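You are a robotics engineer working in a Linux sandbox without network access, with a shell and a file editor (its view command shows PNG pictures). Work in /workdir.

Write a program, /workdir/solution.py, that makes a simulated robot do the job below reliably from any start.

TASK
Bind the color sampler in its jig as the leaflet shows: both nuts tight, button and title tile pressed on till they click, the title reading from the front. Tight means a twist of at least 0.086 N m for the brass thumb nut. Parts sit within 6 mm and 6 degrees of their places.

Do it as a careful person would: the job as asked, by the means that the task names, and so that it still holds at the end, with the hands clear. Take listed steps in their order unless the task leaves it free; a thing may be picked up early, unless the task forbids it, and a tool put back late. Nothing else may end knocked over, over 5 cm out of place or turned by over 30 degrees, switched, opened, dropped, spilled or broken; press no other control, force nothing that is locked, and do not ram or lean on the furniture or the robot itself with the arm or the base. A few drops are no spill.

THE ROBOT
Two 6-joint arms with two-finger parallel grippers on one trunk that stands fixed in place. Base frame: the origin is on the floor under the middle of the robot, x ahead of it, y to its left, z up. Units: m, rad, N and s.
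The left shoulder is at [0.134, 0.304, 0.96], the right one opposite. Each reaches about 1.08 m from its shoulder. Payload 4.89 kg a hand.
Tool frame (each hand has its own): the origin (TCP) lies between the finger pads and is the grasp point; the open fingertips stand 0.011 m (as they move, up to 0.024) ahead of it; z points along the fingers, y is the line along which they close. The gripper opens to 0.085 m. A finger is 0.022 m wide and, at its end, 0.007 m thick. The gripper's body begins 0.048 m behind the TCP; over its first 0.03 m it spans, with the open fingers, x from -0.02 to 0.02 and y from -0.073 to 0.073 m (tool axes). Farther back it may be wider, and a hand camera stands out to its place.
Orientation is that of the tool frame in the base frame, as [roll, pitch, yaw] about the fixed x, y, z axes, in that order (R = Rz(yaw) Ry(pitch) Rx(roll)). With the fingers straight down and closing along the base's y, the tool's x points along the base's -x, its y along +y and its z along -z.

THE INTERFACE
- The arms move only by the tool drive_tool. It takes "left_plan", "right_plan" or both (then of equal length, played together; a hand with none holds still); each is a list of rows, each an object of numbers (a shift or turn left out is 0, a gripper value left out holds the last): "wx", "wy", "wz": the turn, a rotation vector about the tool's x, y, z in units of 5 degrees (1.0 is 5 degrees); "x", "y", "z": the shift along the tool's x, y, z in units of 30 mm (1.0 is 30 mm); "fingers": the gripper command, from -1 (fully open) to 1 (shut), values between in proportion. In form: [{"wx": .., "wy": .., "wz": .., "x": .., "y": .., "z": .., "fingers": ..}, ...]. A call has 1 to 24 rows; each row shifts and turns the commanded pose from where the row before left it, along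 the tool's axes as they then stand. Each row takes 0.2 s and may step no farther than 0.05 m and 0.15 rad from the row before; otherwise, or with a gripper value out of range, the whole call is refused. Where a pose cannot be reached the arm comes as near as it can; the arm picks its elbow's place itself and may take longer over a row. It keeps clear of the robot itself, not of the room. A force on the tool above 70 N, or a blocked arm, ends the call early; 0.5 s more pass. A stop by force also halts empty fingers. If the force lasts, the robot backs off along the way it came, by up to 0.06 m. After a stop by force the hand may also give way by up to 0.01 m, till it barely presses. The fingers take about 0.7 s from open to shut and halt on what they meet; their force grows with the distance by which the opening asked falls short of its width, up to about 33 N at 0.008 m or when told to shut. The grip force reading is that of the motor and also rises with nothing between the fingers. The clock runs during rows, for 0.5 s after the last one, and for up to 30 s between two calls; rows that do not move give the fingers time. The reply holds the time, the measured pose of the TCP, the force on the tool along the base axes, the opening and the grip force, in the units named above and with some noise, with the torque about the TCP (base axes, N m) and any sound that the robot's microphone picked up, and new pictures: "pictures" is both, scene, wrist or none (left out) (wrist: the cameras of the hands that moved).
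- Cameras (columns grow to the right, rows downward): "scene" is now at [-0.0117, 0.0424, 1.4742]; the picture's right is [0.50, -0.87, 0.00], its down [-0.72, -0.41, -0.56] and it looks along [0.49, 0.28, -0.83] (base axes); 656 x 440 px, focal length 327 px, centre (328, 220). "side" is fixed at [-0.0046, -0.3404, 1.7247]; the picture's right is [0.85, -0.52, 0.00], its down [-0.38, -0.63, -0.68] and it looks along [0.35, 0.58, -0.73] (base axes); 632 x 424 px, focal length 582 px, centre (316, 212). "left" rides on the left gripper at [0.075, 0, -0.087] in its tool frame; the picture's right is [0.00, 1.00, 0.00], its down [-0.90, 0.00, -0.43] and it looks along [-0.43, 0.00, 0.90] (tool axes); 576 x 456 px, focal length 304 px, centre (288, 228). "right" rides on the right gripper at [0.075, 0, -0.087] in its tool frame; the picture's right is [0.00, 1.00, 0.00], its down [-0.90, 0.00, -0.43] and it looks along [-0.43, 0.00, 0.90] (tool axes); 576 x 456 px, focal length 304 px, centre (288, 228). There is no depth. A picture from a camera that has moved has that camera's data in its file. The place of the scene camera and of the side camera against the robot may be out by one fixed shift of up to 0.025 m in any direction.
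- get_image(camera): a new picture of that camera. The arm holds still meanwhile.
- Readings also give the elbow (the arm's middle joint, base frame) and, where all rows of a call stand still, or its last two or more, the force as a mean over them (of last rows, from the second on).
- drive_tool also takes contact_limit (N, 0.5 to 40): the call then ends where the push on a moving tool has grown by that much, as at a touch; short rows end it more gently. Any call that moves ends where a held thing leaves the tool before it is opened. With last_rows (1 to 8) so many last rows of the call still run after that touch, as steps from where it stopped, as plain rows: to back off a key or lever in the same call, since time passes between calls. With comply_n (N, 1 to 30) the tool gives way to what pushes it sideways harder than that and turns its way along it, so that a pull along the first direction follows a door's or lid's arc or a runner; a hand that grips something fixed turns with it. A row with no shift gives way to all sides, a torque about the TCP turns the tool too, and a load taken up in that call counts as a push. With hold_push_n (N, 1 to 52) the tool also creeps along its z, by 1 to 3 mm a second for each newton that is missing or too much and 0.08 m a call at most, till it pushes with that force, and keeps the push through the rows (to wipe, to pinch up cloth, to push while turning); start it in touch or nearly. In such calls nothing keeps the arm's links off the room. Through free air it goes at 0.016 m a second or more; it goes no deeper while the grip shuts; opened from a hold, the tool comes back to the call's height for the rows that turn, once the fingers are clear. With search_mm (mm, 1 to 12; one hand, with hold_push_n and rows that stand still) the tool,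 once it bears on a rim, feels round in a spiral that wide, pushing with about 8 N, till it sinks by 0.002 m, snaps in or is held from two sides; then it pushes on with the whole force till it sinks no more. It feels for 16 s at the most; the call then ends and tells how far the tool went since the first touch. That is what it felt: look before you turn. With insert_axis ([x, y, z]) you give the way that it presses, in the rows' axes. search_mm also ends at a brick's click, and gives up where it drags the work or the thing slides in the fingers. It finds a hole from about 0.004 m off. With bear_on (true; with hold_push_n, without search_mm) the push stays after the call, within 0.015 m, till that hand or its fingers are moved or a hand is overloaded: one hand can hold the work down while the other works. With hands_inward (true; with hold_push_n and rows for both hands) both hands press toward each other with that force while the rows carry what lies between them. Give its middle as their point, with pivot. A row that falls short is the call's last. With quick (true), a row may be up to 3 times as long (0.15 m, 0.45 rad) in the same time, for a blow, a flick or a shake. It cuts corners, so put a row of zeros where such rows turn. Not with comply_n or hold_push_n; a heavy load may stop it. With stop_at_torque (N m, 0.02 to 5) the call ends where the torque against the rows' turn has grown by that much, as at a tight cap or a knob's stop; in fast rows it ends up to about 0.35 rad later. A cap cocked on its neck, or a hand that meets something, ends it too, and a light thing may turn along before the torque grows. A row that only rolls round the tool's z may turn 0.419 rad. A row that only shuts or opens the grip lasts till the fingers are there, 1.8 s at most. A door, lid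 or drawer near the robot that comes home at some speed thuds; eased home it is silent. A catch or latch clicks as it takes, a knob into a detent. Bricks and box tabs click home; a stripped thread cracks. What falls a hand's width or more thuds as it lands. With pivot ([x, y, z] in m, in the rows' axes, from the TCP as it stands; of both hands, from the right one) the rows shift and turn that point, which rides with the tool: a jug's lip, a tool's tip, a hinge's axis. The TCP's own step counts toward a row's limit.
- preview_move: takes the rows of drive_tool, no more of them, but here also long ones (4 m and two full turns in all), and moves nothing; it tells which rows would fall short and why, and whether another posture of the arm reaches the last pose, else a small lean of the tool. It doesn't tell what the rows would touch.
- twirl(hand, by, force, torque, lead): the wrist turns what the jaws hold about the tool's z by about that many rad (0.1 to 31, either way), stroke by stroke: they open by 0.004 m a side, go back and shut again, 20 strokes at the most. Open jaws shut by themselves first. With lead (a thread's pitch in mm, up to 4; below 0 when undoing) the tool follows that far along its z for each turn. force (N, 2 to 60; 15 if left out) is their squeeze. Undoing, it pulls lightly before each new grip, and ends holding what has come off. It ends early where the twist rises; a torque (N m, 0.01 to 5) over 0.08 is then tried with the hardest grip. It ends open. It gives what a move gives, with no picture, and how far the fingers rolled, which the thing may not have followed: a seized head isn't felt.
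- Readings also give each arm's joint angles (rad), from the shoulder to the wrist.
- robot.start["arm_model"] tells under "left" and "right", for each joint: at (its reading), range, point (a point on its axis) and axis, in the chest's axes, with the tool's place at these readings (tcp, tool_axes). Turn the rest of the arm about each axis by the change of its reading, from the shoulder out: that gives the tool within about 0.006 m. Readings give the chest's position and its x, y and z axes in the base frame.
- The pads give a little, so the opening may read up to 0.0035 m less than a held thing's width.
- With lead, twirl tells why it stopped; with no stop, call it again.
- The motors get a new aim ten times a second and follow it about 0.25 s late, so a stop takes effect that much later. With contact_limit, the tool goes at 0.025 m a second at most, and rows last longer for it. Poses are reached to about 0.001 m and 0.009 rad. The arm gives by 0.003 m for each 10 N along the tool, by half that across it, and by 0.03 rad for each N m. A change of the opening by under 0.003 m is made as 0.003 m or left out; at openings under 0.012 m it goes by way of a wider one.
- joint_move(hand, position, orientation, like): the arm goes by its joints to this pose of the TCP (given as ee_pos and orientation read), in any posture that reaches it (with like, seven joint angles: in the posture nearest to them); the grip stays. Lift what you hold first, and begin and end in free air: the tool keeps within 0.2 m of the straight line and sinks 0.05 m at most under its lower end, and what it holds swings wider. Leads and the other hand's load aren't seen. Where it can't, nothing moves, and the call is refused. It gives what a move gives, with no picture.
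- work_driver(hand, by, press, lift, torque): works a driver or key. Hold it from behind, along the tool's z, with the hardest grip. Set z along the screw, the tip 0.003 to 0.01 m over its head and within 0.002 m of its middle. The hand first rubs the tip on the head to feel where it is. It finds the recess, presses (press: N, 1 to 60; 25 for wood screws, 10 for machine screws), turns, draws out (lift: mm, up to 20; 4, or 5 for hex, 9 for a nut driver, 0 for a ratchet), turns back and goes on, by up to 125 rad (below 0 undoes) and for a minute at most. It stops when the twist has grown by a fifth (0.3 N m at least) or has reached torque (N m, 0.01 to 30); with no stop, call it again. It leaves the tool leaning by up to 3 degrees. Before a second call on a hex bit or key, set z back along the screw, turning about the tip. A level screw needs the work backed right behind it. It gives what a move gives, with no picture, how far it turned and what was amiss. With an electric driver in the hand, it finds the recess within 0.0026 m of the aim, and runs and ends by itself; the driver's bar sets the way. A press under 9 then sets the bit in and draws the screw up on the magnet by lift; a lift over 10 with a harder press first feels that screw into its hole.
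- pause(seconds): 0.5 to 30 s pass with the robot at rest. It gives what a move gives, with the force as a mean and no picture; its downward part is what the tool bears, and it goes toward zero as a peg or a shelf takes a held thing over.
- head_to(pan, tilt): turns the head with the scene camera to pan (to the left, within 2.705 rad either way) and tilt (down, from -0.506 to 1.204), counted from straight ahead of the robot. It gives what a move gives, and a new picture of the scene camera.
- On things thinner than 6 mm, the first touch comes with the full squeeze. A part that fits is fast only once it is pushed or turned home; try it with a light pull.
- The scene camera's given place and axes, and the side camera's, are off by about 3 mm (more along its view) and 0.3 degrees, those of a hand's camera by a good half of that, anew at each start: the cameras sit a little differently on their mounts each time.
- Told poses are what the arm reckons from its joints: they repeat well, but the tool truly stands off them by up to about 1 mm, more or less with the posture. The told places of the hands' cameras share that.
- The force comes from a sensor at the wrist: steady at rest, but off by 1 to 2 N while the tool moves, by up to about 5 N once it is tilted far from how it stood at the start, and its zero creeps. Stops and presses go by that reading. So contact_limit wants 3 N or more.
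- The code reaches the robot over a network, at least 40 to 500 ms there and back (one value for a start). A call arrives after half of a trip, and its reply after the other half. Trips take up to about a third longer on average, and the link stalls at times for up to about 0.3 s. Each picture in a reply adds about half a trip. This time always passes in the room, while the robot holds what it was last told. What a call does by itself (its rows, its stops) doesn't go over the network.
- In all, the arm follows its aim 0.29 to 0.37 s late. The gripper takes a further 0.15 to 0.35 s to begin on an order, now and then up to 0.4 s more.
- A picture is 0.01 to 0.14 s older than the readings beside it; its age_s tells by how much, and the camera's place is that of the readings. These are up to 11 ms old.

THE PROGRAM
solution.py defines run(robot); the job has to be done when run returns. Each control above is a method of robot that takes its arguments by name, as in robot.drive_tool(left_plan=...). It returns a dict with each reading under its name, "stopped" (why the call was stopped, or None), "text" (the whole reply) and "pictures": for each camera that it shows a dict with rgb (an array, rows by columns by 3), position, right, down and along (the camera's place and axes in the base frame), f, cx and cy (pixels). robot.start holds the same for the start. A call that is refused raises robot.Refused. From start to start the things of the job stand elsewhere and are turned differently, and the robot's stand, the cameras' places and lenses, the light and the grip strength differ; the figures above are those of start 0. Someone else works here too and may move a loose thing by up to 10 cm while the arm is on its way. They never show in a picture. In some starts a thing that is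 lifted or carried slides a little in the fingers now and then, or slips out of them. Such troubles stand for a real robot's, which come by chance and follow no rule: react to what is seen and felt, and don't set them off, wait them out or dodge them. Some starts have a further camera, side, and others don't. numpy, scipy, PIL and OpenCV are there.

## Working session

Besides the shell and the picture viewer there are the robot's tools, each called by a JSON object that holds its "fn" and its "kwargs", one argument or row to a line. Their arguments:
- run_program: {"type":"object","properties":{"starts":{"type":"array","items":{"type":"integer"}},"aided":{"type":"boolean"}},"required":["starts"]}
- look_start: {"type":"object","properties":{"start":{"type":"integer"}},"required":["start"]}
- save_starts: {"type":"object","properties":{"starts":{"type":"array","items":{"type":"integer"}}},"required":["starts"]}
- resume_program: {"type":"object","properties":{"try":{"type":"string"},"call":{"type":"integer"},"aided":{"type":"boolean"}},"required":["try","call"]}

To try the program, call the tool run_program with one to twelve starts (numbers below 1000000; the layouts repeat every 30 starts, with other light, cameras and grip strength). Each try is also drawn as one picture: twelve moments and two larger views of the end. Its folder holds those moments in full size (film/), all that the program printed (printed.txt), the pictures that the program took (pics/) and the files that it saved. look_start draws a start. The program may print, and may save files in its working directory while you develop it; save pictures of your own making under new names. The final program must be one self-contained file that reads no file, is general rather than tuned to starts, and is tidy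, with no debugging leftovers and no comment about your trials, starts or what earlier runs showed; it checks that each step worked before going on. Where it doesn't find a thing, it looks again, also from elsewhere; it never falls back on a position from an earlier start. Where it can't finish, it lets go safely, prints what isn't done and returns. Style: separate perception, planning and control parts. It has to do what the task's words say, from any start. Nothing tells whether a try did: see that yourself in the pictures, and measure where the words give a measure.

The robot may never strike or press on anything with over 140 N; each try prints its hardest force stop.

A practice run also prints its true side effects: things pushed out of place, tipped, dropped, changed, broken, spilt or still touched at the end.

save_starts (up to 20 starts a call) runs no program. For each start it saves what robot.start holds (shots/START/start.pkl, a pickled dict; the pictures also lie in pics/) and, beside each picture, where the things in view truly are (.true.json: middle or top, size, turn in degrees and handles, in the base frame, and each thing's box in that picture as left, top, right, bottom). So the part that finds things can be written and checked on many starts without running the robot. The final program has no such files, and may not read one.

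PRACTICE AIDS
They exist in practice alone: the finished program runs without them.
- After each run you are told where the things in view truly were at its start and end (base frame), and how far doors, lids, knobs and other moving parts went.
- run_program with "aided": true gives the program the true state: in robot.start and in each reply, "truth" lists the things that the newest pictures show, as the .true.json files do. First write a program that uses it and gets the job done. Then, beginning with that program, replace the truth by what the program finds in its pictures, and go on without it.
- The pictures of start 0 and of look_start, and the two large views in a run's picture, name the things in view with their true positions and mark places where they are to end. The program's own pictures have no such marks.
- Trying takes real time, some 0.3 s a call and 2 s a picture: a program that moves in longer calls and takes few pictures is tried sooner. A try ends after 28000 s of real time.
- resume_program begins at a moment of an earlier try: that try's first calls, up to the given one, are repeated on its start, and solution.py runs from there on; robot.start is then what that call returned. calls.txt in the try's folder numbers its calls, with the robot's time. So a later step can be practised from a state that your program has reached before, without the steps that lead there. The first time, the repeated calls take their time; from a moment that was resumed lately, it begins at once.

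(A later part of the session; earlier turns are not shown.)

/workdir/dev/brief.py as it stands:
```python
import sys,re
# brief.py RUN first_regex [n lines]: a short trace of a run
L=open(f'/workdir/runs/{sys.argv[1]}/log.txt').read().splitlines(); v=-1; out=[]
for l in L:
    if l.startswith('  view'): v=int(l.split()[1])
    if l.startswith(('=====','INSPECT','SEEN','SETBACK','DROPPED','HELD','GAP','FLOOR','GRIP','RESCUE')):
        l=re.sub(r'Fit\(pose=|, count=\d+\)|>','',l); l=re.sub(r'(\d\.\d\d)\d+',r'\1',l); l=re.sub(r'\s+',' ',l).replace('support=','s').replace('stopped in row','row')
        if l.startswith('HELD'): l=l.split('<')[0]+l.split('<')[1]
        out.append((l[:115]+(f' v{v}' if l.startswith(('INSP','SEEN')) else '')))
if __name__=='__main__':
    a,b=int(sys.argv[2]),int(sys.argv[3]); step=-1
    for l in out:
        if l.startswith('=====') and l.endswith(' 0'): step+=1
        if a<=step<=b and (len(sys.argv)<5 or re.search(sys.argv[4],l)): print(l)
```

```bash
cd /workdir && cat dev/src/4_plan.py
```

```text
# ======================================================================== planning

def bearing(place):
    """The direction of the arm's plane when the tool stands over this place."""
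    dx, dy = place[:2] - ARM_AXIS
    return np.arctan2(dy, dx) + np.arcsin(min(1.0, ARM_OFFSET / np.hypot(dx, dy)))


def forearm_end(place):
    """The leftmost point of the forearm when the tool stands over this place."""
    return Pose.level(place, bearing(place)).apply([-0.06, 0.195, 0.25])


def wound(pose):
    """The pose's heading, counted so that no turn between two such headings meets the wrist's stop."""
    return bearing(pose.p) + (pose.heading - bearing(pose.p)) % (2 * np.pi)


def wrist_room(pose):
    """How far the pose's heading is from the one at which the wrist meets its stop."""
    return abs(wrap(pose.heading - bearing(pose.p)))


def within_wrist(pose):
    """The pose, turned about the vertical as little as keeps the wrist off its stop."""
    lack = max(0.0, WRIST_MARGIN - wrist_room(pose)) * np.sign(wrap(pose.heading - bearing(pose.p)))
    return Pose(pose.p, turn(UP * lack) @ pose.R)


def survey_pose(x, y):
    """High over the bench, with the camera on the robot's side and tipped to look ahead."""
    return tool_pose([x, y, TABLE_Z + 0.26], np.pi, (0.0, -0.2, 0.0))


def roll_of(part):
    """The angle by which the part rises along its y."""
    return float(np.arcsin(part.R[2, 1]))


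def pitch_of(part):
    """The angle by which the part falls along its x."""
    return float(-np.arcsin(part.R[2, 0]))


def leans(part):
    """Tells whether the part leans too far to be carried to the jig as it is."""
    return abs(roll_of(part)) > 0.12 or abs(pitch_of(part)) > MOST_PITCH + 0.15


def finger_ground(near, far):
    """Points under both fingers, between these distances from the tool's axis."""
    ground = grid((-12.5 * MM, near), (12.6 * MM, far), 1 * MM, 0.0)
    return np.vstack([ground, ground * [1, -1, 1]])


def set_down_pose(held, place):
    """The tool's pose that has a held plate at this place, pitched to level it as far as that is safe."""
    pitch = np.clip(np.arctan2(held.R[0, 2], -held.R[2, 2]), -MOST_PITCH, MOST_PITCH)
    tool = within_wrist(tool_pose(place.p, place.heading + held.heading)).nudged([0, 0, 0, 0, pitch, 0])
    return tool.shifted(place.p - tool.apply(held.p))


@dataclass
class Grip:
    """The tool's pose for taking a part, the part's width between the fingers and their opening on the way down.

    A part can be fitted from a plain grip; any other only serves to lay it down better."""
    pose: Pose
    width: float
    opening: float
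    plain: bool = True
    cost: float = 0.0


class Bench:
    """The measured jig, the stack on it, and the places and ways that follow from them."""

    def __init__(self, jig):
        self.jig = jig
        self.top_leaf_z = jig.p[2]
        self.table_z = jig.p[2] - JIG_HEIGHT
        self.racked_z = self.table_z + RACK_HEIGHT + PLATE
        self.travel_z = self.table_z + 97 * MM
        self.low, self.high = jig.p[:2] + BENCH_LOW, jig.p[:2] + BENCH_HIGH

    def seat(self, kind, level):
        return self.jig.nudged([HOLE_ALONG - kind.hole_along, 0, (level + 1) * PLATE, 0, 0, 0])

    def post_tip(self, side):
        return self.jig.apply([HOLE_ALONG, side * HOLE_ACROSS, POST_HEIGHT])

    def post_corners(self, side, radius):
        return self.post_tip(side) + [(x, y, z) for x in (-radius, radius) for y in (-radius, radius)
                                      for z in (2 * MM, -12 * MM)]

    def leaflet_corners(self):
        return [(self.jig.p[0] + LEAFLET_FOOT + 10 * MM + LEAFLET_SLOPE * z, self.jig.p[1] + y, self.table_z + z)
                for y in LEAFLET_SIDES for z in (0.0, LEAFLET_HEIGHT)]

    def surveys(self, round_):
        """Places from which the whole bench is seen; they differ from one round to the next."""
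        x, y = self.jig.p[:2]
        if round_ % 2 == 0:
            return [survey_pose(x - 0.07, y + side) for side in (0.0, -0.26, 0.26)]
        return [survey_pose(x - 0.11, y + side) for side in (0.32, 0.13, -0.13, -0.32)]

    def racked(self, part):
        """Tells whether a plate lies level at the height of the racks, away from the jig."""
        return (part.lean < LEVEL_ENOUGH and abs(part.p[2] - self.racked_z) < 2.5 * MM
                and self.floor(part.p) == self.table_z)

    def beside_jig(self, part):
        """Tells whether a leaf lies too far in for its end to stand clear of the jig."""
        return abs(part.p[1] - self.jig.p[1]) < DRAWN_CLEAR - 10 * MM

    def threaded(self, kind, part):
        """Tells whether both holes of a plate are on the posts."""
        holes_ = part.apply([(kind.hole_along, side * HOLE_ACROSS, 0) for side in (1, -1)])
        return all(np.linalg.norm((holes_ - self.post_tip(side))[:, :2], axis=1).min() < 2.5 * MM for side in (1, -1))

    def floor(self, points):
        """The height of the table, the jig, the stack or the posts under the points."""
        along, across, _ = np.moveaxis(self.jig.inverse().apply(points), -1, 0)
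        posts = np.hypot(along - HOLE_ALONG, abs(across) - HOLE_ACROSS) < 4 * MM
        zones = [posts, COVER.distance(along, across) < 1.5 * MM, JIG.distance(along, across) < 1 * MM]
        heights = [self.jig.p[2] + POST_HEIGHT, self.top_leaf_z + PLATE, self.jig.p[2] - JIG_RIM]
        return np.select(zones, heights, self.table_z)

    def room(self, points):
        """How far the points keep from the leaflet and the walls."""
        x, y, z = (points - [*self.jig.p[:2], self.table_z]).T
        leaflet = np.max([LEAFLET_FOOT + LEAFLET_SLOPE * z - x, LEAFLET_SIDES[0] - y, y - LEAFLET_SIDES[1]], axis=0)
        return float(min(leaflet.min(), (y - WALL_SIDES[0]).min(), (WALL_SIDES[1] - y).min()))

    def clearance(self, pose, opening):
        """How far the hand and the forearm keep from the leaflet, the walls and the finished stack."""
        points = np.vstack([pose.apply(hand_hull(opening)), forearm_end(pose.p)])
        along, across, up = self.jig.inverse().apply(points).T
        return min(self.room(points), float(np.maximum(COVER.distance(along, across), up - POST_HEIGHT).min()))

    def look_pose(self, part, along=0.0, across=0.0):
        """Over a point of the part, or as near to that as leaves the hand room."""
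        x, y, _ = Pose.level(part.p, part.heading).apply([along, across, 0])
        pose = within_wrist(tool_pose([max(x, NEAREST_LOOK_X), y, self.travel_z], part.heading))
        for _ in range(20):
            if self.clearance(pose, FULL_OPENING) > 8 * MM:
                break
            inward = (self.jig.p - [0.15, 0, 0] - pose.p) * [1, 1, 0]
            pose = within_wrist(pose.shifted(inward / np.linalg.norm(inward) * 8 * MM))
        return pose

    def look_poses(self, kind, part):
        """Two views that together give the depth: one from straight over the part or its holes, one from aside."""
        if kind.long:
            aside = np.sign(part.R[:2, 1] @ (self.jig.p - [0.05, 0, 0] - part.p)[:2])
            return [self.look_pose(part), self.look_pose(part, across=aside * 40 * MM)]
        return [self.look_pose(part, along=-60 * MM), self.look_pose(part)]

    def route(self, start, goal):
        """Up, across along a lane well short of the leaflet, and down."""
        lane = self.jig.p[0] + 50 * MM
        first, last = (pose.at_height(max(pose.p[2], self.travel_z)) for pose in (start, goal))
        way = [first]
        if np.linalg.norm((first.p - last.p)[:2]) > 70 * MM or abs(wound(first) - wound(last)) > 0.5:
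            way += [within_wrist(pose.shifted([lane - pose.p[0], 0, 0])) for pose in (first, last) if pose.p[0] > lane]
        return way + [last, goal]

    def trail(self, kind, last, origin):
        """The places where a part may have fallen that was missed at last, on its way from origin."""
        back = (origin.p - last.p) * [1, 1, 0]
        length = np.linalg.norm(back) + 1e-9
        points = [last.p + back * min(way / length, 1.0) for way in (10 * MM, 60 * MM)]
        return [Pose.level(p, last.heading).at_height(self.floor(p) + kind.height + 5 * MM) for p in points]

    def slide(self, part):
        """Where to press on a leaf that cannot be gripped as it lies, and where it is to be drawn.

        Near the jig it is drawn out past the jig's end. At a rack it is tipped by its overhang and drawn onto it."""
        roll = roll_of(part)
        side = np.sign(roll)
        uphill = Pose.level(np.zeros(3), part.heading).apply([0, side, 0])
        level = Pose.level(part.p, part.heading)
        if abs(part.p[1] - self.jig.p[1]) < LEAF_RACKS_FROM:
            along = self.jig.inverse().apply(part.p)[0]
            out = self.jig.R[:, 0] * np.sign(along)
            press = Pose.level(part.apply([25 * MM * (out @ part.R[:, 0]), 0, 0]), self.jig.heading + np.pi / 2)
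            shift = out * max(DRAWN_CLEAR - abs(along), 0.0) - uphill * 60 * MM * abs(roll)
            return press, level.shifted(shift).at_height(self.table_z + PLATE)
        overhang = max(0.0, PLATE_WIDTH - RACK_HEIGHT / np.sin(abs(roll)))
        pivot = part.apply([0, side * (PLATE_WIDTH / 2 - overhang), -PLATE])
        press = Pose.level(pivot + uphill * 0.3 * overhang + UP * PLATE, part.heading)
        return press, level.shifted(uphill * (PLATE_WIDTH / 2 - overhang + 26 * MM)).at_height(self.racked_z)


class GripPlanner:
    """Chooses the grip on one part. clutter_at tells how taken points look; misses are tool poses that failed."""

    def __init__(self, bench, kind, part, clutter_at, misses):
        self.bench, self.kind, self.part, self.clutter_at, self.misses = bench, kind, part, clutter_at, misses

    def hindrance(self, pose):
        """A cost for the wrist's stop and for being like a grip that has failed."""
        alike = sum(np.linalg.norm((miss.p - pose.p)[:2]) < 6 * MM and abs(np.sin(miss.heading - pose.heading)) < 0.4
                    for miss in self.misses)
        return 6 * alike + 100 * (wrist_room(pose) < WRIST_MARGIN - 0.01)

    def obstacles(self, ground, step=0.0):
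        """The share of the ground under the fingertips that is taken; a fixed step this high does not count."""
        floor, z = self.bench.floor(ground), ground[..., 2]
        loose = self.clutter_at(ground + UP * (self.bench.table_z + 4 * MM - z)[..., None]) * (z < self.bench.racked_z)
        return float(np.where(floor > self.bench.table_z, floor > z + step, loose).mean())

    def across(self, along=0.0, aside=0.0, quarters=0, most_pitch=MOST_PITCH):
        """The grip across a plate, off its middle and turned as given. The tool follows its lean only so far."""
        bench, hold = self.bench, self.part.nudged([along, aside, 0, 0, 0, quarters * np.pi / 2])
        lean, most = np.array([roll_of(hold), pitch_of(hold)]), np.array([0.1, most_pitch])
        frame = hold.nudged([0, 0, 0, *(np.clip(lean, -most, most) - lean), 0])
        half = (self.kind.length if quarters else self.kind.width) / 2
        section = [(0, y, z) for y in (-half, half) for z in (0, -PLATE)]
        _, across, up = (frame.inverse() @ hold).apply(section).T
        width = np.ptp(across)
        opening = width + (8 if (hold.apply(section)[:, 2] < bench.table_z + 5 * MM).any() else 12) * MM
        tips = frame @ Pose(np.array([0.0, (across.min() + across.max()) / 2, up.min() - GRIP_DEPTH]), FINGERS_DOWN)
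        swept = tips.apply(finger_ground(width / 2, opening / 2 + 7 * MM))
        lack = (bench.floor(swept) - swept[..., 2]).max()
        tips = tips.shifted(UP * max(0.0, lack - 2.5 * MM))
        pose = within_wrist(tips.nudged([0, 0, -tip_reach(width), 0, 0, 0]))
        hull = pose.apply(hand_hull(opening))
        ground = tips.apply(finger_ground(width / 2 + 2.5 * MM, opening / 2 + 9 * MM))
        plain = not quarters and abs(along) < 10 * MM and most_pitch > 0 and not leans(hold)
        cost = (12 * self.obstacles(ground, GRIP_DEPTH + PLATE) + max(0.0, lack - 4.5 * MM) / (1.5 * MM)
                + 10 * abs(lean[0]) + 2 * (not plain) + np.hypot(along, aside) / (50 * MM) + 3 * (most_pitch == 0)
                + max(0.0, (bench.floor(hull) - hull[:, 2]).max() - 3 * MM, 3 * MM - bench.room(hull)) / MM)
        return Grip(pose, width, opening, plain, cost + self.hindrance(pose))

    def plate_grips(self):
        """The grips on a plate, the best first: across its middle, farther along it, or across a spacer's short side."""
        if self.bench.racked(self.part) and not self.misses:
            return [self.across()]
        if self.kind.long:
            ways = [(x * MM, 0.0, 0) for x in (0, 17, -17, 34, -34, 51, -51, 68, -68)]
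        else:
            ways = [(x * MM, 0.0, 0) for x in (0, 8, -8)]
            ways += [(0.0, y * MM, quarters) for y in (0, 10, -10, 20, -20) for quarters in (1, -1)]
        grips = [self.across(*way, most_pitch) for way in ways for most_pitch in (MOST_PITCH, 0.0)]
        dbg('GRIP', [(round(float(g.cost), 1), ((self.part.inverse() @ g.pose).p[:2] * 1e3).round().astype(int).tolist(), int(g.width * 1e3)) for g in grips[:1] + sorted(grips, key=lambda g: g.cost)[:2]])  #DBG
        return sorted(grips, key=lambda grip: grip.cost)

    def small_grip(self, pitch):
        """The grip whose fingers come down on the freest ground.

        The tool is pitched so that the wrist stands farther out, which lets the arm reach close to the body."""
        bench, kind, part = self.bench, self.kind, self.part
        if kind.round:
            headings = bench.jig.heading + np.arange(24) * np.pi / 12
        else:
            headings = part.heading + np.array([0, np.pi])
        tips_z = part.p[2] - kind.height + max(3 * MM, 1.2 * MM + FINGER_WIDTH / 2 * np.sin(pitch))
        shifts = np.array([0, 0.5, -0.5, 1, -1]) * min(0.4 * kind.length, 8 * MM)
        grips = []
        for heading, shift, play in product(headings, shifts, (12 * MM, 6 * MM)):
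            outward, opening = np.cos(heading - bearing(part.p)), kind.width + play
            tips = tool_pose(part.p, heading).at_height(tips_z).nudged([shift, 0, 0, 0, 0, 0])
            pitched = tips.nudged([0, 0, 0, 0, -np.copysign(pitch, outward), 0])
            pose = pitched.nudged([0, 0, -tip_reach(kind.width), 0, 0, 0])
            ground = tips.apply(finger_ground(kind.width / 2 + 3 * MM, opening / 2 + 11 * MM))
            cost = (60 * self.obstacles(ground) + abs(shift) / (5 * MM) + (12 * MM - play) / (5 * MM)
                    + 0.2 * abs(wrap(heading - bench.jig.heading)) + 40 * pitch * (1 - abs(outward))
                    + max(0.0, 5 * MM - bench.clearance(pose, opening)) / MM + self.hindrance(pose))
            grips.append(Grip(pose, kind.width, opening, cost=cost))
        dbg('grips', [(round(g.cost, 2), g.pose, g.opening) for g in sorted(grips, key=lambda g: g.cost)[:3]])  #DBG
        return min(grips, key=lambda grip: grip.cost)
```

```bash
cd /workdir && sed -n 1,290p dev/src/6_job.py
```

```text
# ======================================================================== control: the job

class Setback(Exception):
    """A try went wrong; the step can be tried again."""


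@dataclass
class Load:
    """The part in the fingers: its width between them, its pose in the tool's frame, and where the tool took it."""
    kind: Kind
    width: float
    held: Pose
    origin: Pose


class Binder:
    """Finds, takes and fits the parts, and checks each step."""

    def __init__(self, robot):
        self.hand = Hand(robot)
        self.bench = self.palette = self.cover = self.load = None
        self.overviews = []
        self.surveys_made = 0
        self.fitted = []
        self.vacancy = None  # a place on a rack that a leaf has been taken from
        self.trail = []  # where a part that has slipped may lie
        self.misses = []  # the tool's poses of the grips that have failed in this step

    # ---------------------------------------------------------------- moving

    def check_load(self):
        if self.load and ('left the tool' in self.hand.stopped or self.hand.opening < 0.75 * self.load.width):
            load, self.load = self.load, None
            self.trail = self.bench.trail(load.kind, self.hand.pose @ load.held, load.origin)
            raise Setback(f'the {load.kind.name} slipped out of the fingers')

    def move(self, *goals, step=40 * MM, **options):
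        arrived = self.hand.move(*goals, step=min(step, 25 * MM) if self.load else step, **options)
        self.check_load()
        if not arrived:
            raise Setback(f'the arm fell short ({self.hand.stopped or "out of reach"})')

    def ease(self, goal):
        """A short move among the parts, which any touch ends."""
        self.move(goal, step=4 * MM, contact_limit=8)

    def go(self, goal):
        *way, above, _ = self.bench.route(self.hand.aim, goal)
        self.move(*way, above)
        if above.p[2] - goal.p[2] > 1 * MM:
            self.ease(goal)

    def rise(self):
        if self.hand.pose.p[2] < self.bench.travel_z - 3 * MM:
            self.move(self.hand.aim.at_height(self.bench.travel_z), step=12 * MM)

    def sink(self, depth, limit=3):
        free = self.hand.sink(depth, limit)
        self.check_load()
        return free

    def touch(self, point, heading, height):
        """Comes down on a point with the fingertips shut, feeling its way from this height above it."""
        self.hand.set_opening(0.0)
        self.go(within_wrist(tool_pose(point + UP * (tip_reach(0.0) + height), heading)))
        if self.sink(height + 5 * MM):
            raise Setback('the fingertips met nothing')

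    def release(self):
        width, self.load = self.load.width, None
        self.hand.set_opening(width + 12 * MM)

    # ---------------------------------------------------------------- finding

    def find_jig(self):
        """Finds the jig, feels its height, and measures its place together with the camera's seat."""
        hand = self.hand
        for y in SHOULDER_Y + np.array([0.03, 0.2, -0.15]):
            self.move(survey_pose(0.42, y))
            view = hand.look()
            self.palette = Palette(view, (0.28, y - 0.25), (0.6, y + 0.25))
            sightings = search(view, self.palette, JIG, (0.3, y - 0.25), (0.65, y + 0.25), TABLE_Z + 8 * MM, 0.55)
            if sightings:
                break
        else:
            raise Setback('the jig is not in sight')
        jig = sightings[0].pose.at_height(TABLE_Z + JIG_HEIGHT)
        views = []
        for *place, quarters in ((0, -30, 118, 1), (20, 0, 118, 2), (-40, 0, 118, 0), (68, 0, 85, 0), (0, 0, 80, 0)):
            self.move(tool_pose(jig.apply(np.array(place) * MM), jig.heading + quarters * np.pi / 2))
            views.append(hand.look())
        hand.set_opening(20 * MM)
        self.ease(hand.aim.at_height(jig.p[2] + tip_reach(hand.opening) + 8 * MM))
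        touched = not hand.sink(14 * MM, 4, 1 * MM)
        jig = jig.at_height(hand.pose.p[2] - tip_reach(hand.opening))
        self.move(hand.aim.shifted(UP * 60 * MM))
        hand.set_opening(FULL_OPENING)
        hand.mount, fit = calibrate(views, jig)
        jig = max(fit.pose, end_for_end(fit.pose), key=partial(post_evidence, views, self.palette))
        dbg('JIG', sightings[0].pose, sightings[0].score, 'mount', hand.mount * 1e3, fit, 'posts', post_evidence(views, self.palette, jig))  #DBG
        if not touched or fit.support < 0.6 or post_evidence(views, self.palette, jig) < 0.15:
            raise Setback('the jig could not be measured')
        self.bench = Bench(jig)

    def look_from(self, pose):
        """A picture from there, without the leaflet's drawings."""
        self.go(pose)
        if self.hand.opening < 60 * MM:
            self.hand.set_opening(FULL_OPENING)
        view = self.hand.look()
        view.hide(self.bench.leaflet_corners())
        return view

    def survey(self):
        self.hand.set_opening(FULL_OPENING)
        self.overviews = [self.look_from(pose) for pose in self.bench.surveys(self.surveys_made)]
        self.surveys_made += 1

    def is_fitted(self, kind, part):
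        return any(other is kind and np.linalg.norm(part.p - pose.p) < 4 * MM for other, pose in self.fitted)

    def sightings(self, kind):
        """The likely places of a part in the overviews, the surest and the nearest to the jig first."""
        bench, found = self.bench, []
        z = bench.table_z + kind.height + (RACK_HEIGHT if kind.plate else 0.0)
        for view in self.overviews:
            if kind is NUT:
                for side in (1, -1):
                    view.hide(bench.post_corners(side, 5 * MM))
            found += search(view, self.palette, kind, bench.low, bench.high, z)
        found.sort(key=lambda seen: 2 * np.linalg.norm(seen.pose.p - bench.jig.p) - seen.score)
        best = max((seen.score for seen in found), default=0.0)
        distinct = []
        for seen in found:
            apart = all(np.linalg.norm(seen.pose.p - other.pose.p) > 15 * MM for other in distinct)
            if apart and seen.score > 0.5 * best:
                distinct.append(seen)
        dbg('sightings', kind.name, [(s.pose, round(s.score, 2)) for s in distinct])  #DBG
        return distinct[:7]

    def inspect(self, kind, part):
        """Measures a sighted part from close by. Gives its pose and the view from above, or None."""
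        bench = self.bench
        if abs(wrap(part.heading - bench.jig.heading)) > np.pi / 2:
            part = end_for_end(part)
        for _ in range(3):
            first, second = bench.look_poses(kind, part)
            views = [self.look_from(first)]
            sightings = search(views[0], self.palette, kind, part.p - 35 * MM, part.p + 35 * MM, part.p[2], 0.15)
            if not sightings and part.lean < LEVEL_ENOUGH:
                return None
            seen = sightings[0].pose if sightings else part
            views.append(self.look_from(second))
            fit = measure(views, self.palette, kind, seen, bench.table_z)
            known = recognised(views, self.palette, kind, fit)
            dbg('INSPECT', kind.name, round(sightings[0].score, 2) if sightings else 0, fit, known)  #DBG
            found = fit.pose if known else seen
            if not (known and kind.long) and abs(wrap(found.heading - part.heading)) > np.pi / 2:
                found = found if known and kind is TILE else end_for_end(found)
            turned = kind.long and abs(wrap(found.heading - part.heading)) > 0.4
            if not turned and np.linalg.norm((found.p - part.p)[:2]) < 20 * MM:
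                found = Pose.level(found.p, found.heading) if found.lean < LEVEL_ENOUGH else found
                return (found, views[0]) if known and not self.is_fitted(kind, found) else None
            part = found
        return None

    def locate(self, kind):
        """Looks for a part where one has just fallen, else over the whole bench."""
        for place in self.trail:
            found = self.inspect(kind, place)
            if found:
                self.trail = [found[0]]
                return found
        for round_ in range(3):
            if round_ or not self.overviews:
                self.survey()
            for sighting in self.sightings(kind):
                found = self.inspect(kind, sighting.pose)
                if found:
                    return found
        raise Setback(f'no {kind.name} was found')

    def seen_at(self, kind, place):
        """The pose of the part that stands at or near this place, or None."""
        views = [self.look_from(pose) for pose in self.bench.look_poses(kind, place)]
        tilt = 0.03 if kind.plate else 0.0
        guesses = [place.shifted(UP * rise * MM) for rise in (0, 3, 6)]
        fit = best_fit(views, kind, guesses, [2 * MM, 2 * MM, 3 * MM, tilt, tilt, 0.03], (4, 3, 2, 1.5))
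        # A spacer or a nut has the colour of what lies under it, so only its edges tell that it is there.
        known = recognised(views, self.palette, kind, fit, 0.0 if kind in (SPACER, NUT) else 0.08)
        known &= not kind.long or colour_match(views[0], self.palette, kind, fit.pose, SPACER_LENGTH) > 0.3
        dbg('SEEN', kind.name, fit, known, 'off', (fit.pose.p - place.p) * 1e3)  #DBG
        off = fit.pose.p - place.p
        return fit.pose if known and np.linalg.norm(off[:2]) < 4 * MM and off[2] > -2.5 * MM else None

    def on_posts(self, kind, seat):
        """The pose of a plate that lies on its seat or hangs on the posts above it, or None."""
        placed = self.seen_at(kind, seat)
        if placed is None:
            views = [self.look_from(pose) for pose in self.bench.look_poses(kind, seat)]
            fit = measure(views, self.palette, kind, seat, self.bench.table_z)
            dbg('SEEN high', kind.name, fit, recognised(views, self.palette, kind, fit), self.bench.threaded(kind, fit.pose))  #DBG
            if recognised(views, self.palette, kind, fit) and fit.pose.p[2] > seat.p[2] - 2.5 * MM:
                placed, self.trail = fit.pose, [fit.pose]
        return placed if placed and self.bench.threaded(kind, placed) else None

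    # ---------------------------------------------------------------- taking

    def close_on(self, kind, grip):
        """Goes down round the part and shuts the fingers in two stages, as their tips reach farther while closing."""
        hand, narrow = self.hand, grip.width + 4 * MM
        growth = tip_reach(narrow) - tip_reach(grip.opening)
        if not hand.sink(hand.pose.p[2] - grip.pose.p[2], 4) and growth > 1 * MM:
            hand.move(hand.aim.shifted(UP * growth))
        if grip.opening - narrow > 3 * MM:
            hand.set_opening(narrow)
        if hand.pose.p[2] - grip.pose.p[2] > 1.2 * MM:
            hand.sink(hand.pose.p[2] - grip.pose.p[2], 4, 0.8 * MM)
        hand.set_opening(0.0)
        if abs(hand.opening - grip.width) > 2 * MM + 0.05 * grip.width:
            hand.set_opening(grip.opening)
            raise Setback(f'the fingers missed the {kind.name}')

    def take(self, kind, part, grip):
        """Comes down on a measured part, makes sure that it is still there, and grips it."""
        hand = self.hand
        self.misses.append(grip.pose)
        hand.set_opening(grip.opening)
        top = part.apply(kind.corners())[:, 2].max()
        self.go(grip.pose.at_height(top + tip_reach(grip.opening) + 8 * MM))
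        fit = fit_outline([hand.look()], kind.outline, part, [2 * MM, 2 * MM, 0.3 * MM, 0, 0, 0.02 * (not kind.round)],
                          (4, 2, 1.5))
        shift = (fit.pose.p - part.p) * [1, 1, 0]
        dbg('HOVER', fit, shift * 1e3)  #DBG
        if fit.support < 0.5 or np.linalg.norm(shift) > 3 * MM:
            self.misses.pop()
            raise Setback(f'the {kind.name} is no longer where it was')
        hand.settle(np.zeros(3), grip.pose.p + shift, 1 * MM)
        self.close_on(kind, grip)
        held = hand.pose.inverse() @ fit.pose
        heading = 0.0 if kind.round else np.pi / 2 * round(held.heading / (np.pi / 2))
        squared = tool_pose([held.p[0], 0.0, held.p[2]], heading, held.split()[1])
        self.load, self.misses, self.trail = Load(kind, grip.width, squared, hand.pose), [], []
        dbg('HELD', held, squared)  #DBG
        for view in self.overviews:
            view.hide(part.apply(kind.corners() * 1.1))

    def planner(self, kind, part, view):
        return GripPlanner(self.bench, kind, part, partial(clutter, view, self.palette), self.misses)

    def draw(self, kind, part):
        """Draws a leaf with the fingertips to where it lies flat or has room; tells about where it then lies."""
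        press, place = self.bench.slide(part)
        self.touch(press.p, press.heading, part.apply(kind.corners())[:, 2].max() - press.p[2] + 6 * MM)
        self.hand.drag((place.p - part.p) * [1, 1, 0], 6)
        self.rise()
        return place

    def lay_down(self, place):
        """Sets the held plate down at a rack, where it comes to lie flat."""
        self.rise()
        self.go(set_down_pose(self.load.held, place.shifted(UP * 25 * MM)))
        self.sink(25 * MM + RACK_HEIGHT)
        self.release()
        self.rise()

    def reachable(self, kind, grips):
        """The first of the grips that the arm can reach with a little to spare."""
        for grip in grips:
            if self.hand.reaches(grip.pose.shifted(np.array([-3, 0, -3]) * MM)):
                return grip
        raise Setback(f'the {kind.name} is out of reach')

    def pick_plate(self, kind):
        """Takes a plate with a plain grip. One that leans or is hemmed in is first laid down better."""
        laid_down = False
        for steep in (0.32, 0.37, 0.28, 0.37, 0.32):
            part, view = self.locate(kind)
            planner = self.planner(kind, part, view)
            grip = self.reachable(kind, [planner.across()] if laid_down and not leans(part) else planner.plate_grips())
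            if kind.long and (abs(roll_of(part)) > steep or grip.cost > 7 and self.bench.beside_jig(part)):
                place, laid_down = self.draw(kind, part), False
            elif grip.plain:
                self.take(kind, part, grip)
                if kind.long and self.vacancy is None and self.bench.racked(part):
                    self.vacancy = part
                return
            else:
```

```bash
cd /workdir && sed -n 291,560p dev/src/6_job.py; cat dev/src/dropper.py
```

```text
                place, laid_down = self.vacancy or (self.bench.slide(part)[1] if leans(part) else part), True
                self.take(kind, part, grip)
                self.lay_down(place)
            self.trail = [place, part]
        raise Setback(f'the {kind.name} could not be laid flat')

    def pick_small(self, kind):
        """Takes a small part with the most upright grip that the arm can reach."""
        part, view = self.locate(kind)
        grips = map(self.planner(kind, part, view).small_grip, (0.0, MOST_PITCH / 2, MOST_PITCH))
        self.take(kind, part, self.reachable(kind, grips))

    def pick(self, kind):
        (self.pick_plate if kind.plate else self.pick_small)(kind)
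        self.rise()

    def watch_load(self):
        """Measures the part in the fingers anew; tells how far it had moved."""
        load = self.load
        fit = measure_held(self.hand.look(holding=True), load.kind, load.held)
        dbg('WATCH', fit)  #DBG
        if fit.support < 0.45:
            raise Setback(f'the {load.kind.name} cannot be made out in the fingers')
        moved = np.linalg.norm(fit.pose.apply(load.kind.corners()) - load.held.apply(load.kind.corners()), axis=1).max()
        load.held = fit.pose
        return moved

    def underside(self, along=0.0):
        """The point of the held part's underside that is to meet its place, in the tool's frame."""
        return self.load.held.apply([along, 0, -self.load.kind.height])

    def height_over(self, z, along=0.0):
        return self.hand.pose.apply(self.underside(along))[2] - z

    def hover(self, goal, along=0.0):
        """Brings the held part to the goal, looking at how it sits in the fingers before and after."""
        load, hand = self.load, self.hand

        def tool():
            return goal @ load.held.inverse()

        if np.linalg.norm((hand.pose.p - tool().p)[:2]) > 10 * MM:
            self.go(tool().at_height(max(self.bench.travel_z, tool().p[2] + 8 * MM)))
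        else:
            self.move(hand.aim.at_height(tool().p[2] + 5 * MM), step=8 * MM)
        self.watch_load()
        for _ in range(3):
            self.ease(tool())
            hand.settle(self.underside(along), goal.apply([along, 0, -load.kind.height]))
            self.check_load()
            if self.watch_load() < 0.6 * MM:
                return

    def lower(self, z, beyond, limit, along=0.0):
        """Lowers the held part below z, by beyond at most, circling where it catches; tells whether it got there."""
        for radius in (0.8, 1.2, 1.6, 1.0, None):
            self.sink(self.height_over(z - beyond, along), limit)
            dbg('GAP', self.height_over(z, along) * 1e3)  #DBG
            if radius and self.height_over(z, along) > 0:
                self.hand.circle(radius * MM, 3)
                self.check_load()
                self.watch_load()
            else:
                return self.height_over(z, along) <= 0

    def put_back(self):
        """Sets the part in the fingers down where it was taken."""
        self.rise()
        self.go(self.load.origin.shifted(UP * 15 * MM))
        self.sink(15 * MM, 4)
        self.release()

    # ---------------------------------------------------------------- fitting

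    def thread(self, seat):
        """Lowers the held plate over the posts to its seat and lets it go."""
        kind, tips, floor = self.load.kind, self.bench.post_tip(0)[2], seat.p[2] - PLATE
        along = kind.hole_along
        for _ in range(3):
            self.hover(seat.at_height(tips + PLATE + 3 * MM), along)
            if self.lower(tips - 3.5 * MM, 1.5 * MM, 3, along):
                self.lower(floor + GRIP_DEPTH + 1.5 * MM, 1.2 * MM, 4 if kind.long else 6, along)
            if self.height_over(floor, along) < GRIP_DEPTH + 4 * MM:
                self.sink(self.height_over(floor, along) - 0.8 * MM)
                dbg('FLOOR', self.height_over(floor, along) * 1e3)  #DBG
                self.release()
                self.rise()
                return
        raise Setback(f'the {kind.name} did not go over the posts')

    def tamp(self, kind, part):
        """Works a plate that hangs on the posts down them, with the fingertips between the posts."""
        self.touch(part.apply([kind.hole_along, 0, 0]), part.heading + np.pi / 2, 6 * MM)
        self.hand.circle(1 * MM, 5)
        self.rise()

    def stack(self, kind, level, tries):
        seat = self.bench.seat(kind, level)

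        def proud(part):
            return part.apply([kind.hole_along, 0, 0])[2] - seat.p[2]

        placed = self.on_posts(kind, seat) if tries else None
        if not placed:
            self.pick(kind)
            self.thread(seat)
            placed = self.on_posts(kind, seat)
        if placed and proud(placed) > 2 * MM:
            self.tamp(kind, placed)
            placed = self.on_posts(kind, seat)
        if not placed or proud(placed) > 2.3 * MM:
            raise Setback(f'the {kind.name} is not down on the stack')
        if kind.long:
            self.cover, self.bench.top_leaf_z = placed, seat.p[2]
        self.fitted.append((kind, placed))

    def nut_seat(self, side):
        return Pose.level(self.bench.post_tip(side), self.bench.jig.heading).at_height(self.cover.p[2] + NUT.height)

    def start_nut(self, side):
        """Sets the held nut on the post's tip."""
        tip = self.bench.post_tip(side)[2]
        for _ in range(3):
            self.hover(self.nut_seat(side).at_height(tip + NUT.height + 3 * MM))
            if self.lower(tip - 3 * MM, 3 * MM, 3):
                self.release()
                return
        raise Setback('the nut did not go on the post')

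    def tighten(self, side):
        """Turns the nut on the post until the twist has risen."""
        hand, seat = self.hand, self.nut_seat(side)
        grip = tool_pose(seat.p + UP * (tip_reach(NUT.width) - 5 * MM), seat.heading)
        for _ in range(6):
            hand.set_opening(NUT.width + 12 * MM)
            if np.linalg.norm(hand.pose.p - grip.p) > 15 * MM:
                self.go(grip.shifted(UP * 15 * MM))
            self.ease(grip)
            hand.settle(np.zeros(3), grip.p, 0.4 * MM)
            if hand.twirl(TIGHT_TORQUE):
                hand.set_opening(NUT.width + 12 * MM)
                self.rise()
                return
        raise Setback('the nut does not get tight')

    def screw_on(self, side, tries):
        seat = self.nut_seat(side)
        if not (tries and self.seen_at(NUT, seat)):
            self.pick(NUT)
            self.start_nut(side)
        self.tighten(side)
        placed = self.seen_at(NUT, seat)
        if placed is None or placed.p[2] - seat.p[2] > 2.5 * MM:
            raise Setback('the nut is not down on the cover')
        self.fitted.append((NUT, placed))

    def press(self):
        """Pushes harder and harder until the click is heard."""
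        for force in (6, 12, 18, 24, 30, 36):
            if self.hand.clicked:
                break
            self.hand.push(force)
        return self.hand.clicked

    def set_on(self, seat):
        """Lowers the held trim onto its catch, presses it if the hand stands upright, and lets it go."""
        bottom = seat.p[2] - self.load.kind.height
        for _ in range(3):
            self.hover(seat.shifted(UP * (STUD_HEIGHT + 3 * MM)))
            if self.lower(bottom + 3 * MM, 3 * MM, 4):
                if self.hand.pose.lean < LEVEL_ENOUGH:
                    self.press()
                self.release()
                self.rise()
                return
        raise Setback(f'the {self.load.kind.name} did not find its catch')

    def press_on(self, kind, along, tries):
        hand = self.hand
        hand.clicked &= tries > 0
        self.cover = self.seen_at(COVER, self.cover) or self.cover
        seat = Pose.level(self.cover.apply([along, 0, TRIM_RISE + kind.height]), self.cover.heading)
        if seat.R[0, 1] > 0:
            seat = end_for_end(seat)
        placed = self.seen_at(kind, seat) if tries else None
        if not hand.clicked and (not placed or tries % 2 == 0):
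            self.pick(kind)
            self.set_on(seat)
            placed = self.seen_at(kind, seat)
        if placed and not hand.clicked:
            self.touch(placed.p, self.cover.heading, 8 * MM)
            if not self.press():
                hand.circle(1 * MM, 8)
                self.press()
            self.rise()
            placed = self.seen_at(kind, seat)
        if not (placed and hand.clicked):
            raise Setback(f'the {kind.name} has not clicked into its place')
        self.fitted.append((kind, placed))

    # ---------------------------------------------------------------- the whole job

    def steps(self):
        yield 'find the jig', lambda tries: self.find_jig()
        for level, kind in enumerate(STACK):
            yield f'stack the {kind.name}', partial(self.stack, kind, level)
        for side, name in ((1, 'first'), (-1, 'second')):
            yield f'screw on the {name} nut', partial(self.screw_on, side)
        yield 'make sure of the first nut', lambda tries: self.tighten(1)
        yield 'press on the button', partial(self.press_on, BUTTON, STUD_ALONG)
        yield 'press on the title tile', partial(self.press_on, TILE, 0.0)

    def recover(self):
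        """Empties the hand and lifts it; whatever was seen before may have moved."""
        self.overviews = []
        try:
            if self.load:
                self.put_back()
        except Setback as setback:
            print(f'While putting a part back: {setback}.')
        if self.load:
            self.sink(0.1, 4)
            self.release()
        if self.hand.opening < 5 * MM:
            self.hand.set_opening(20 * MM)
        self.hand.move(self.hand.aim.at_height(max(self.hand.pose.p[2], TABLE_Z + 0.1)), step=12 * MM)

    def attempt(self, name, step):
        self.trail, self.misses = [], []
        for tries in range(8):
            dbg('=====', name, tries)  #DBG
            try:
                step(tries)
                return True
            except Setback as setback:
                print(f'Trying to {name}: {setback}.')
                dbg('SETBACK', name, setback, 't', self.hand.t)  #DBG
                self.recover()
        return False

    def withdraw(self):
        if self.bench:
            self.hand.move(*self.bench.route(self.hand.aim, self.bench.surveys(0)[0]))


def run(robot):
    binder = Binder(robot)
    steps = list(binder.steps())
    steps = globals().get('ONLY', lambda b, s: s)(binder, steps)  #DBG
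    while steps and binder.attempt(*steps[0]):
        steps.pop(0)
    binder.withdraw()
    print('Not done: ' + '; '.join(name for name, _ in steps) if steps else 'The sampler is bound.')


DROP_KINDS = None
def ONLY(b, steps):
    hand = b.hand
    rng = np.random.default_rng(int(abs(hand.pose.p[0]) * 1e5 + hand.robot.start['pictures']['left']['rgb'].mean() * 1e3))
    state = dict(armed=False)
    plain_hover, plain_drive = b.hover, hand._drive
    def hover(goal, along=0.0):
        state['armed'], state['due'] = state.get('due', False), False
        plain_hover(goal, along)
    def drive(poses, **options):
        if not (state['armed'] and len(poses) > 5 and b.load):
            return plain_drive(poses, **options)
        state['armed'] = False
        k = int(rng.integers(max(1, (len(poses) - 3) // 3), min(len(poses) - 1, 21)))
        poses = poses[:k + 3]
        rows = [hand._row(p, q) for p, q in zip([hand.aim] + poses, poses)]
        for row in rows[k - 1:]:
            row['fingers'] = float(np.clip(1 - 2 * (b.load.kind.width + 6 * MM) / FULL_OPENING, -1, 1))
        hand.aim = poses[-1]
        hand._call(hand.robot.drive_tool, left_plan=rows)
        dbg('DROPPED', b.load.kind.name, poses[min(k, len(poses) - 1)])
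        hand.stopped = 'left the tool'
        return False
    b.hover, hand._drive = hover, drive
    def wrapped(name, step):
        def f(tries):
            state['due'] = tries == 0
            step(tries)
        return name, f
    return [wrapped(*s) for s in steps]
```

```bash
cd /workdir && for r in 120 121 126 110 137; do echo == $r; grep -n -i -E 'above 70|over 70|70 N|blocked|backed|too high|force on the tool' runs/028_start$r/log.txt | grep -v ' touch' | cut -c1-330 | head -5; done; tail -3 runs/028_start120/calls.txt
```

```text
== 120
886:    t925.4 <[404.84 521.2  759.63] h90.58 lean[ 0.17 -0.02]> F [-0.4, 0.1, -0.2] [-0.06, -0.03, 0.02] w 0.058 28.9 stopped in row 5 (left hand): the force on the tool passed its limit at 70 N (the readings are from after the stop); the commanded pose is now the measured one stops so far: 1, the hardest at 70 N
889:    t928.3 <[404.74 521.1  836.13] h90.58 lean[ 0.29 -0.2 ]> F [0.0, 0.2, -0.3] [-0.04, 0.0, -0.01] w 0.058 29.0  stops so far: 1, the hardest at 70 N
891:    t931.6 <[449.94 703.6  838.13] h96.09 lean[0.51 0.09]> F [0.4, -0.1, 0.0] [0.0, 0.06, 0.01] w 0.058 28.7  stops so far: 1, the hardest at 70 N
893:    t935.2 <[450.24 702.4  798.43] h96.09 lean[0.4  0.08]> F [0.2, 0.4, 0.3] [-0.06, 0.02, 0.02] w 0.058 28.2  stops so far: 1, the hardest at 70 N
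897:    t942.0 <[449.74 702.9  773.43] h96.08 lean[ 0.41 -0.05]> F [-0.3, 0.3, 0.9] [-0.05, -0.04, 0.01] w 0.0703 0.1  stops so far: 1, the hardest at 70 N
== 121
864:    t804.9 <[444.4  400.33 776.  ] h128.29 lean[ -2.51 -11.29]> F [-9.2, -0.2, -0.8] [0.28, 0.0, -0.05] w 0.0056 17.8 stopped in row 3 (left hand): the force on the tool passed its limit at 70 N (the readings are from after the stop); the commanded pose is now the measured one stops so far: 1, the hardest at 70 N
866:    t808.4 <[441.9  399.13 775.6 ] h128.06 lean[ -2.59 -11.23]> F [0.3, 0.0, -0.2] [-0.02, 0.04, 0.03] w 0.066 0.1  stops so far: 1, the hardest at 70 N
869:    t810.9 <[445.2  401.83 840.4 ] h128.57 lean[ -2.44 -11.22]> F [-0.2, 0.2, -0.4] [-0.04, -0.03, 0.01] w 0.066 0.1  stops so far: 1, the hardest at 70 N
871:    t812.4 <[442.7  399.43 839.7 ] h128.57 lean[ -2.44 -11.22]> F [-0.4, 0.4, -0.2] [-0.07, -0.05, 0.02] w 0.066 0.0  stops so far: 1, the hardest at 70 N
874:    t815.1 <[489.4  322.43 837.2 ] h90.41 lean[-0.4   0.02]> F [0.3, 0.5, -0.1] [-0.11, 0.05, 0.02] w 0.066 0.0  stops so far: 1, the hardest at 70 N
== 126
733:    t674.7 <[410.48 467.8  760.56] h88.52 lean[-0.19 -0.77]> F [-0.4, 0.2, -0.1] [0.04, -0.08, -0.02] w 0.058 31.4 stopped in row 3 (left hand): the force on the tool passed its limit at 70 N (the readings are from after the stop); the commanded pose is now the measured one stops so far: 1, the hardest at 70 N
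736:    t677.5 <[408.88 468.1  838.16] h88.52 lean[-0.19 -0.89]> F [-0.2, -0.2, -0.7] [0.07, -0.02, -0.03] w 0.058 31.6  stops so far: 1, the hardest at 70 N
738:    t680.2 <[465.28 619.8  836.96] h91.79 lean[-0.09 -0.78]> F [-0.5, -0.4, 0.0] [0.11, -0.07, -0.02] w 0.058 31.5  stops so far: 1, the hardest at 70 N
740:    t683.5 <[466.08 619.7  800.56] h91.79 lean[-0.09 -0.78]> F [-0.6, -0.7, 0.2] [0.15, -0.08, 0.0] w 0.058 31.4  stops so far: 1, the hardest at 70 N
744:    t690.1 <[466.88 619.6  774.66] h91.79 lean[-0.15 -0.78]> F [-1.1, 0.4, 0.7] [-0.02, -0.15, 0.0] w 0.0699 0.0  stops so far: 1, the hardest at 70 N
== 110
1170:    t1064.8 <[449.23 627.89 771.02] h92.10 lean[-3.46 -0.91]> F [-2.4, 1.4, 4.1] [0.04, 0.02, 0.04] w 0.0119 0.9 stopped in row 1 (left hand): the force on the tool passed its limit at 70 N (the readings are from after the stop); the commanded pose is now the measured one stops so far: 1, the hardest at 70 N
1172:    t1068.0 <[449.23 627.79 771.22] h92.10 lean[-3.47 -0.85]> F [-0.6, 0.0, -0.5] [-0.02, -0.05, 0.03] w 0.066 0.0  stops so far: 1, the hardest at 70 N
1175:    t1070.6 <[448.13 627.09 839.42] h92.10 lean[-3.47 -0.85]> F [-0.3, -0.3, -1.2] [0.02, -0.02, 0.02] w 0.066 0.1  stops so far: 1, the hardest at 70 N
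1178:    t1073.4 <[489.23 371.89 835.32] h90.30 lean[ 0.12 -0.21]> F [-0.1, 0.9, -1.1] [-0.15, 0.02, 0.01] w 0.066 0.0  stops so far: 1, the hardest at 70 N
1181:    t1075.4 <[488.43 432.09 836.22] h90.30 lean[0.17 0.09]> F [-0.6, -0.5, -0.5] [0.06, -0.06, 0.02] w 0.066 0.2  stops so far: 1, the hardest at 70 N
== 137
1487 3151.5 s get_image
1488 3156.2 s drive_tool
1489 3160.5 s drive_tool
```

```bash
cd /workdir && python3 dev/brief.py 028_start126 7 9 | cut -c1-220 | head -70
```

```text
===== stack the orange leaf 0
INSPECT orange leaf 0.93 <[451.61 18.04 756.65] h92.69 lean[-0.17 -0.63], s0.93 True v141
HELD [ 0.21 0.11 13.82] h-0.37 lean[-0.09 -0.23] 
DROPPED orange leaf <[484.92 265.41 837.38] h90.45 lean[0.19 0.08]
SETBACK stack the orange leaf the orange leaf slipped out of the fingers t 974.5
===== stack the orange leaf 1
SEEN orange leaf <[491.09 315.15 773.06] h89.59 lean[-1.82 0.17], s0.62 False off [-0.45 -0.02 -0.31 ] v144
SEEN high orange leaf <[490.95 315.09 773.16] h89.57 lean[-1.8 -0.35], s0.65 True True v146
===== stack the spacer 0
INSPECT spacer 0.94 <[364.32 204.69 756.76] h89.90 lean[2.53 0. ], s0.94 True v152
HELD [-0.57 -0.03 13.75] h-0.15 lean[-0.32 -0.17] 
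DROPPED spacer <[420.88 284.43 837.53] h89.94 lean[0.08 0.14]
SETBACK stack the spacer the spacer slipped out of the fingers t 1035.2
===== stack the spacer 1
SEEN spacer <[491.57 382.89 771.25] h89.90 lean[-0.76 -0.19], s0.85 True off [ 0.01 -0.28 -5.13] v155
SEEN high spacer <[491.47 382.92 771.32] h89.86 lean[-1.24 -0.64], s0.78 True True v157
INSPECT spacer 0.92 <[408.13 269.14 742.57] h89.20 lean[ 3.65 -0.04], s0.98 True v160
GRIP [(12.1, [1, 0], 58), (3.8, [0, 0], 24), (3.8, [0, 0], 24)]
SETBACK stack the spacer the fingers missed the spacer t 1077.0
===== stack the spacer 2
SEEN spacer <[491.5 383.15 771.2 ] h90.04 lean[ 0.02 -0.14], s0.80 True off [-0.04 -0.03 -5.17] v163
SEEN high spacer <[491.35 383.24 771.53] h90.13 lean[-0.45 -0.6 ], s0.84 True True v165
INSPECT spacer 0.94 <[408.57 279.82 742.66] h88.48 lean[ 2.73 -0.17], s0.99 True v167
GRIP [(11.5, [0, 0], 58), (2.1, [0, 0], 24), (2.1, [0, 0], 24)]
HELD [-1.05 -0.03 22.1 ] h89.59 lean[ 0.02 -0.34] 
INSPECT spacer 0.7 <[465.95 586.74 746.96] h91.50 lean[ 2.2 -0.37], s0.99 True v170
HELD [-0.31 -0.19 17.54] h-0.29 lean[-0.32 -0.23] 
GAP -1.61
GAP 3.48
GAP -6.67
FLOOR -1.17
SEEN spacer <[491.41 383.68 774.02] h89.97 lean[ 0.37 -0.49], s0.94 True off [-0.13 0.50 -2.35] v176
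===== stack the red leaf 0
INSPECT red leaf 0.97 <[546.4 600.55 756.72] h90.07 lean[ 0.34 -0.16], s0.98 True v181
HELD [-0.12 0.06 13.98] h-0.35 lean[-0.26 -0.17] 
DROPPED red leaf <[504.09 386.61 837.38] h90.02 lean[0.13 0.2 ]
SETBACK stack the red leaf the red leaf slipped out of the fingers t 1248.0
===== stack the red leaf 1
SEEN red leaf <[490.21 315.29 783.17] h89.72 lean[ 0.25 -0.28], s0.38 False off [-1.33 0.11 3.79] v184
SEEN high red leaf <[486.56 316.07 801.16] h85.81 lean[15.89 2.56], s0.52 False False v186
INSPECT red leaf 0.56 <[509.72 423.36 778.88] h83.00 lean[-26.72 2.96], s0.92 True v189
INSPECT red leaf 0.71 <[509.73 423.71 778.62] h83.05 lean[-27.61 2.74], s0.75 True v191
GRIP [(2.1, [-2, 0], 58), (2.1, [-2, 0], 58), (2.4, [15, 0], 58)]
HELD [-1.24 -0.38 13.25] h-0.18 lean[-0.63 -9.92] 
INSPECT red leaf 0.96 <[466.76 586.24 756.58] h91.59 lean[ 0.17 -0.15], s0.96 True v194
HELD [-0.03 0.15 14.06] h-0.49 lean[-0.09 -0.17] 
GAP -0.86
GAP 0.70
GAP -6.57
FLOOR -1.07
SEEN red leaf <[491.58 315.38 776.66] h89.98 lean[-0.64 0.04], s0.84 True off [ 0.03 0.20 -2.71] v200
SEEN high red leaf <[491.55 315.46 776.81] h90.03 lean[-0.46 0.66], s0.89 True True v202
SETBACK stack the red leaf the red leaf is not down on the stack t 1372.5
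===== stack the red leaf 2
SEEN red leaf <[491.5 315.51 776.75] h90.00 lean[-0.44 0.67], s0.88 True off [-0.04 0.33 -2.62] v204
SEEN high red leaf <[491.52 315.41 776.63] h90.03 lean[-0.78 -0.19], s0.81 True True v206
INSPECT red leaf 0.8 <[491.64 315.31 776.73] h90.00 lean[-0.33 0.5 ], s0.86 True v212
GRIP [(1.4, [0, 0], 57), (1.4, [0, 0], 57), (3.8, [17, 0], 57)]
SETBACK stack the red leaf the fingers missed the red leaf t 1426.5
===== stack the red leaf 3
SEEN red leaf <[489.57 315.49 777.03] h88.72 lean[-0.02 0.49], s0.73 True off [-1.97 0.31 -2.34] v215
```

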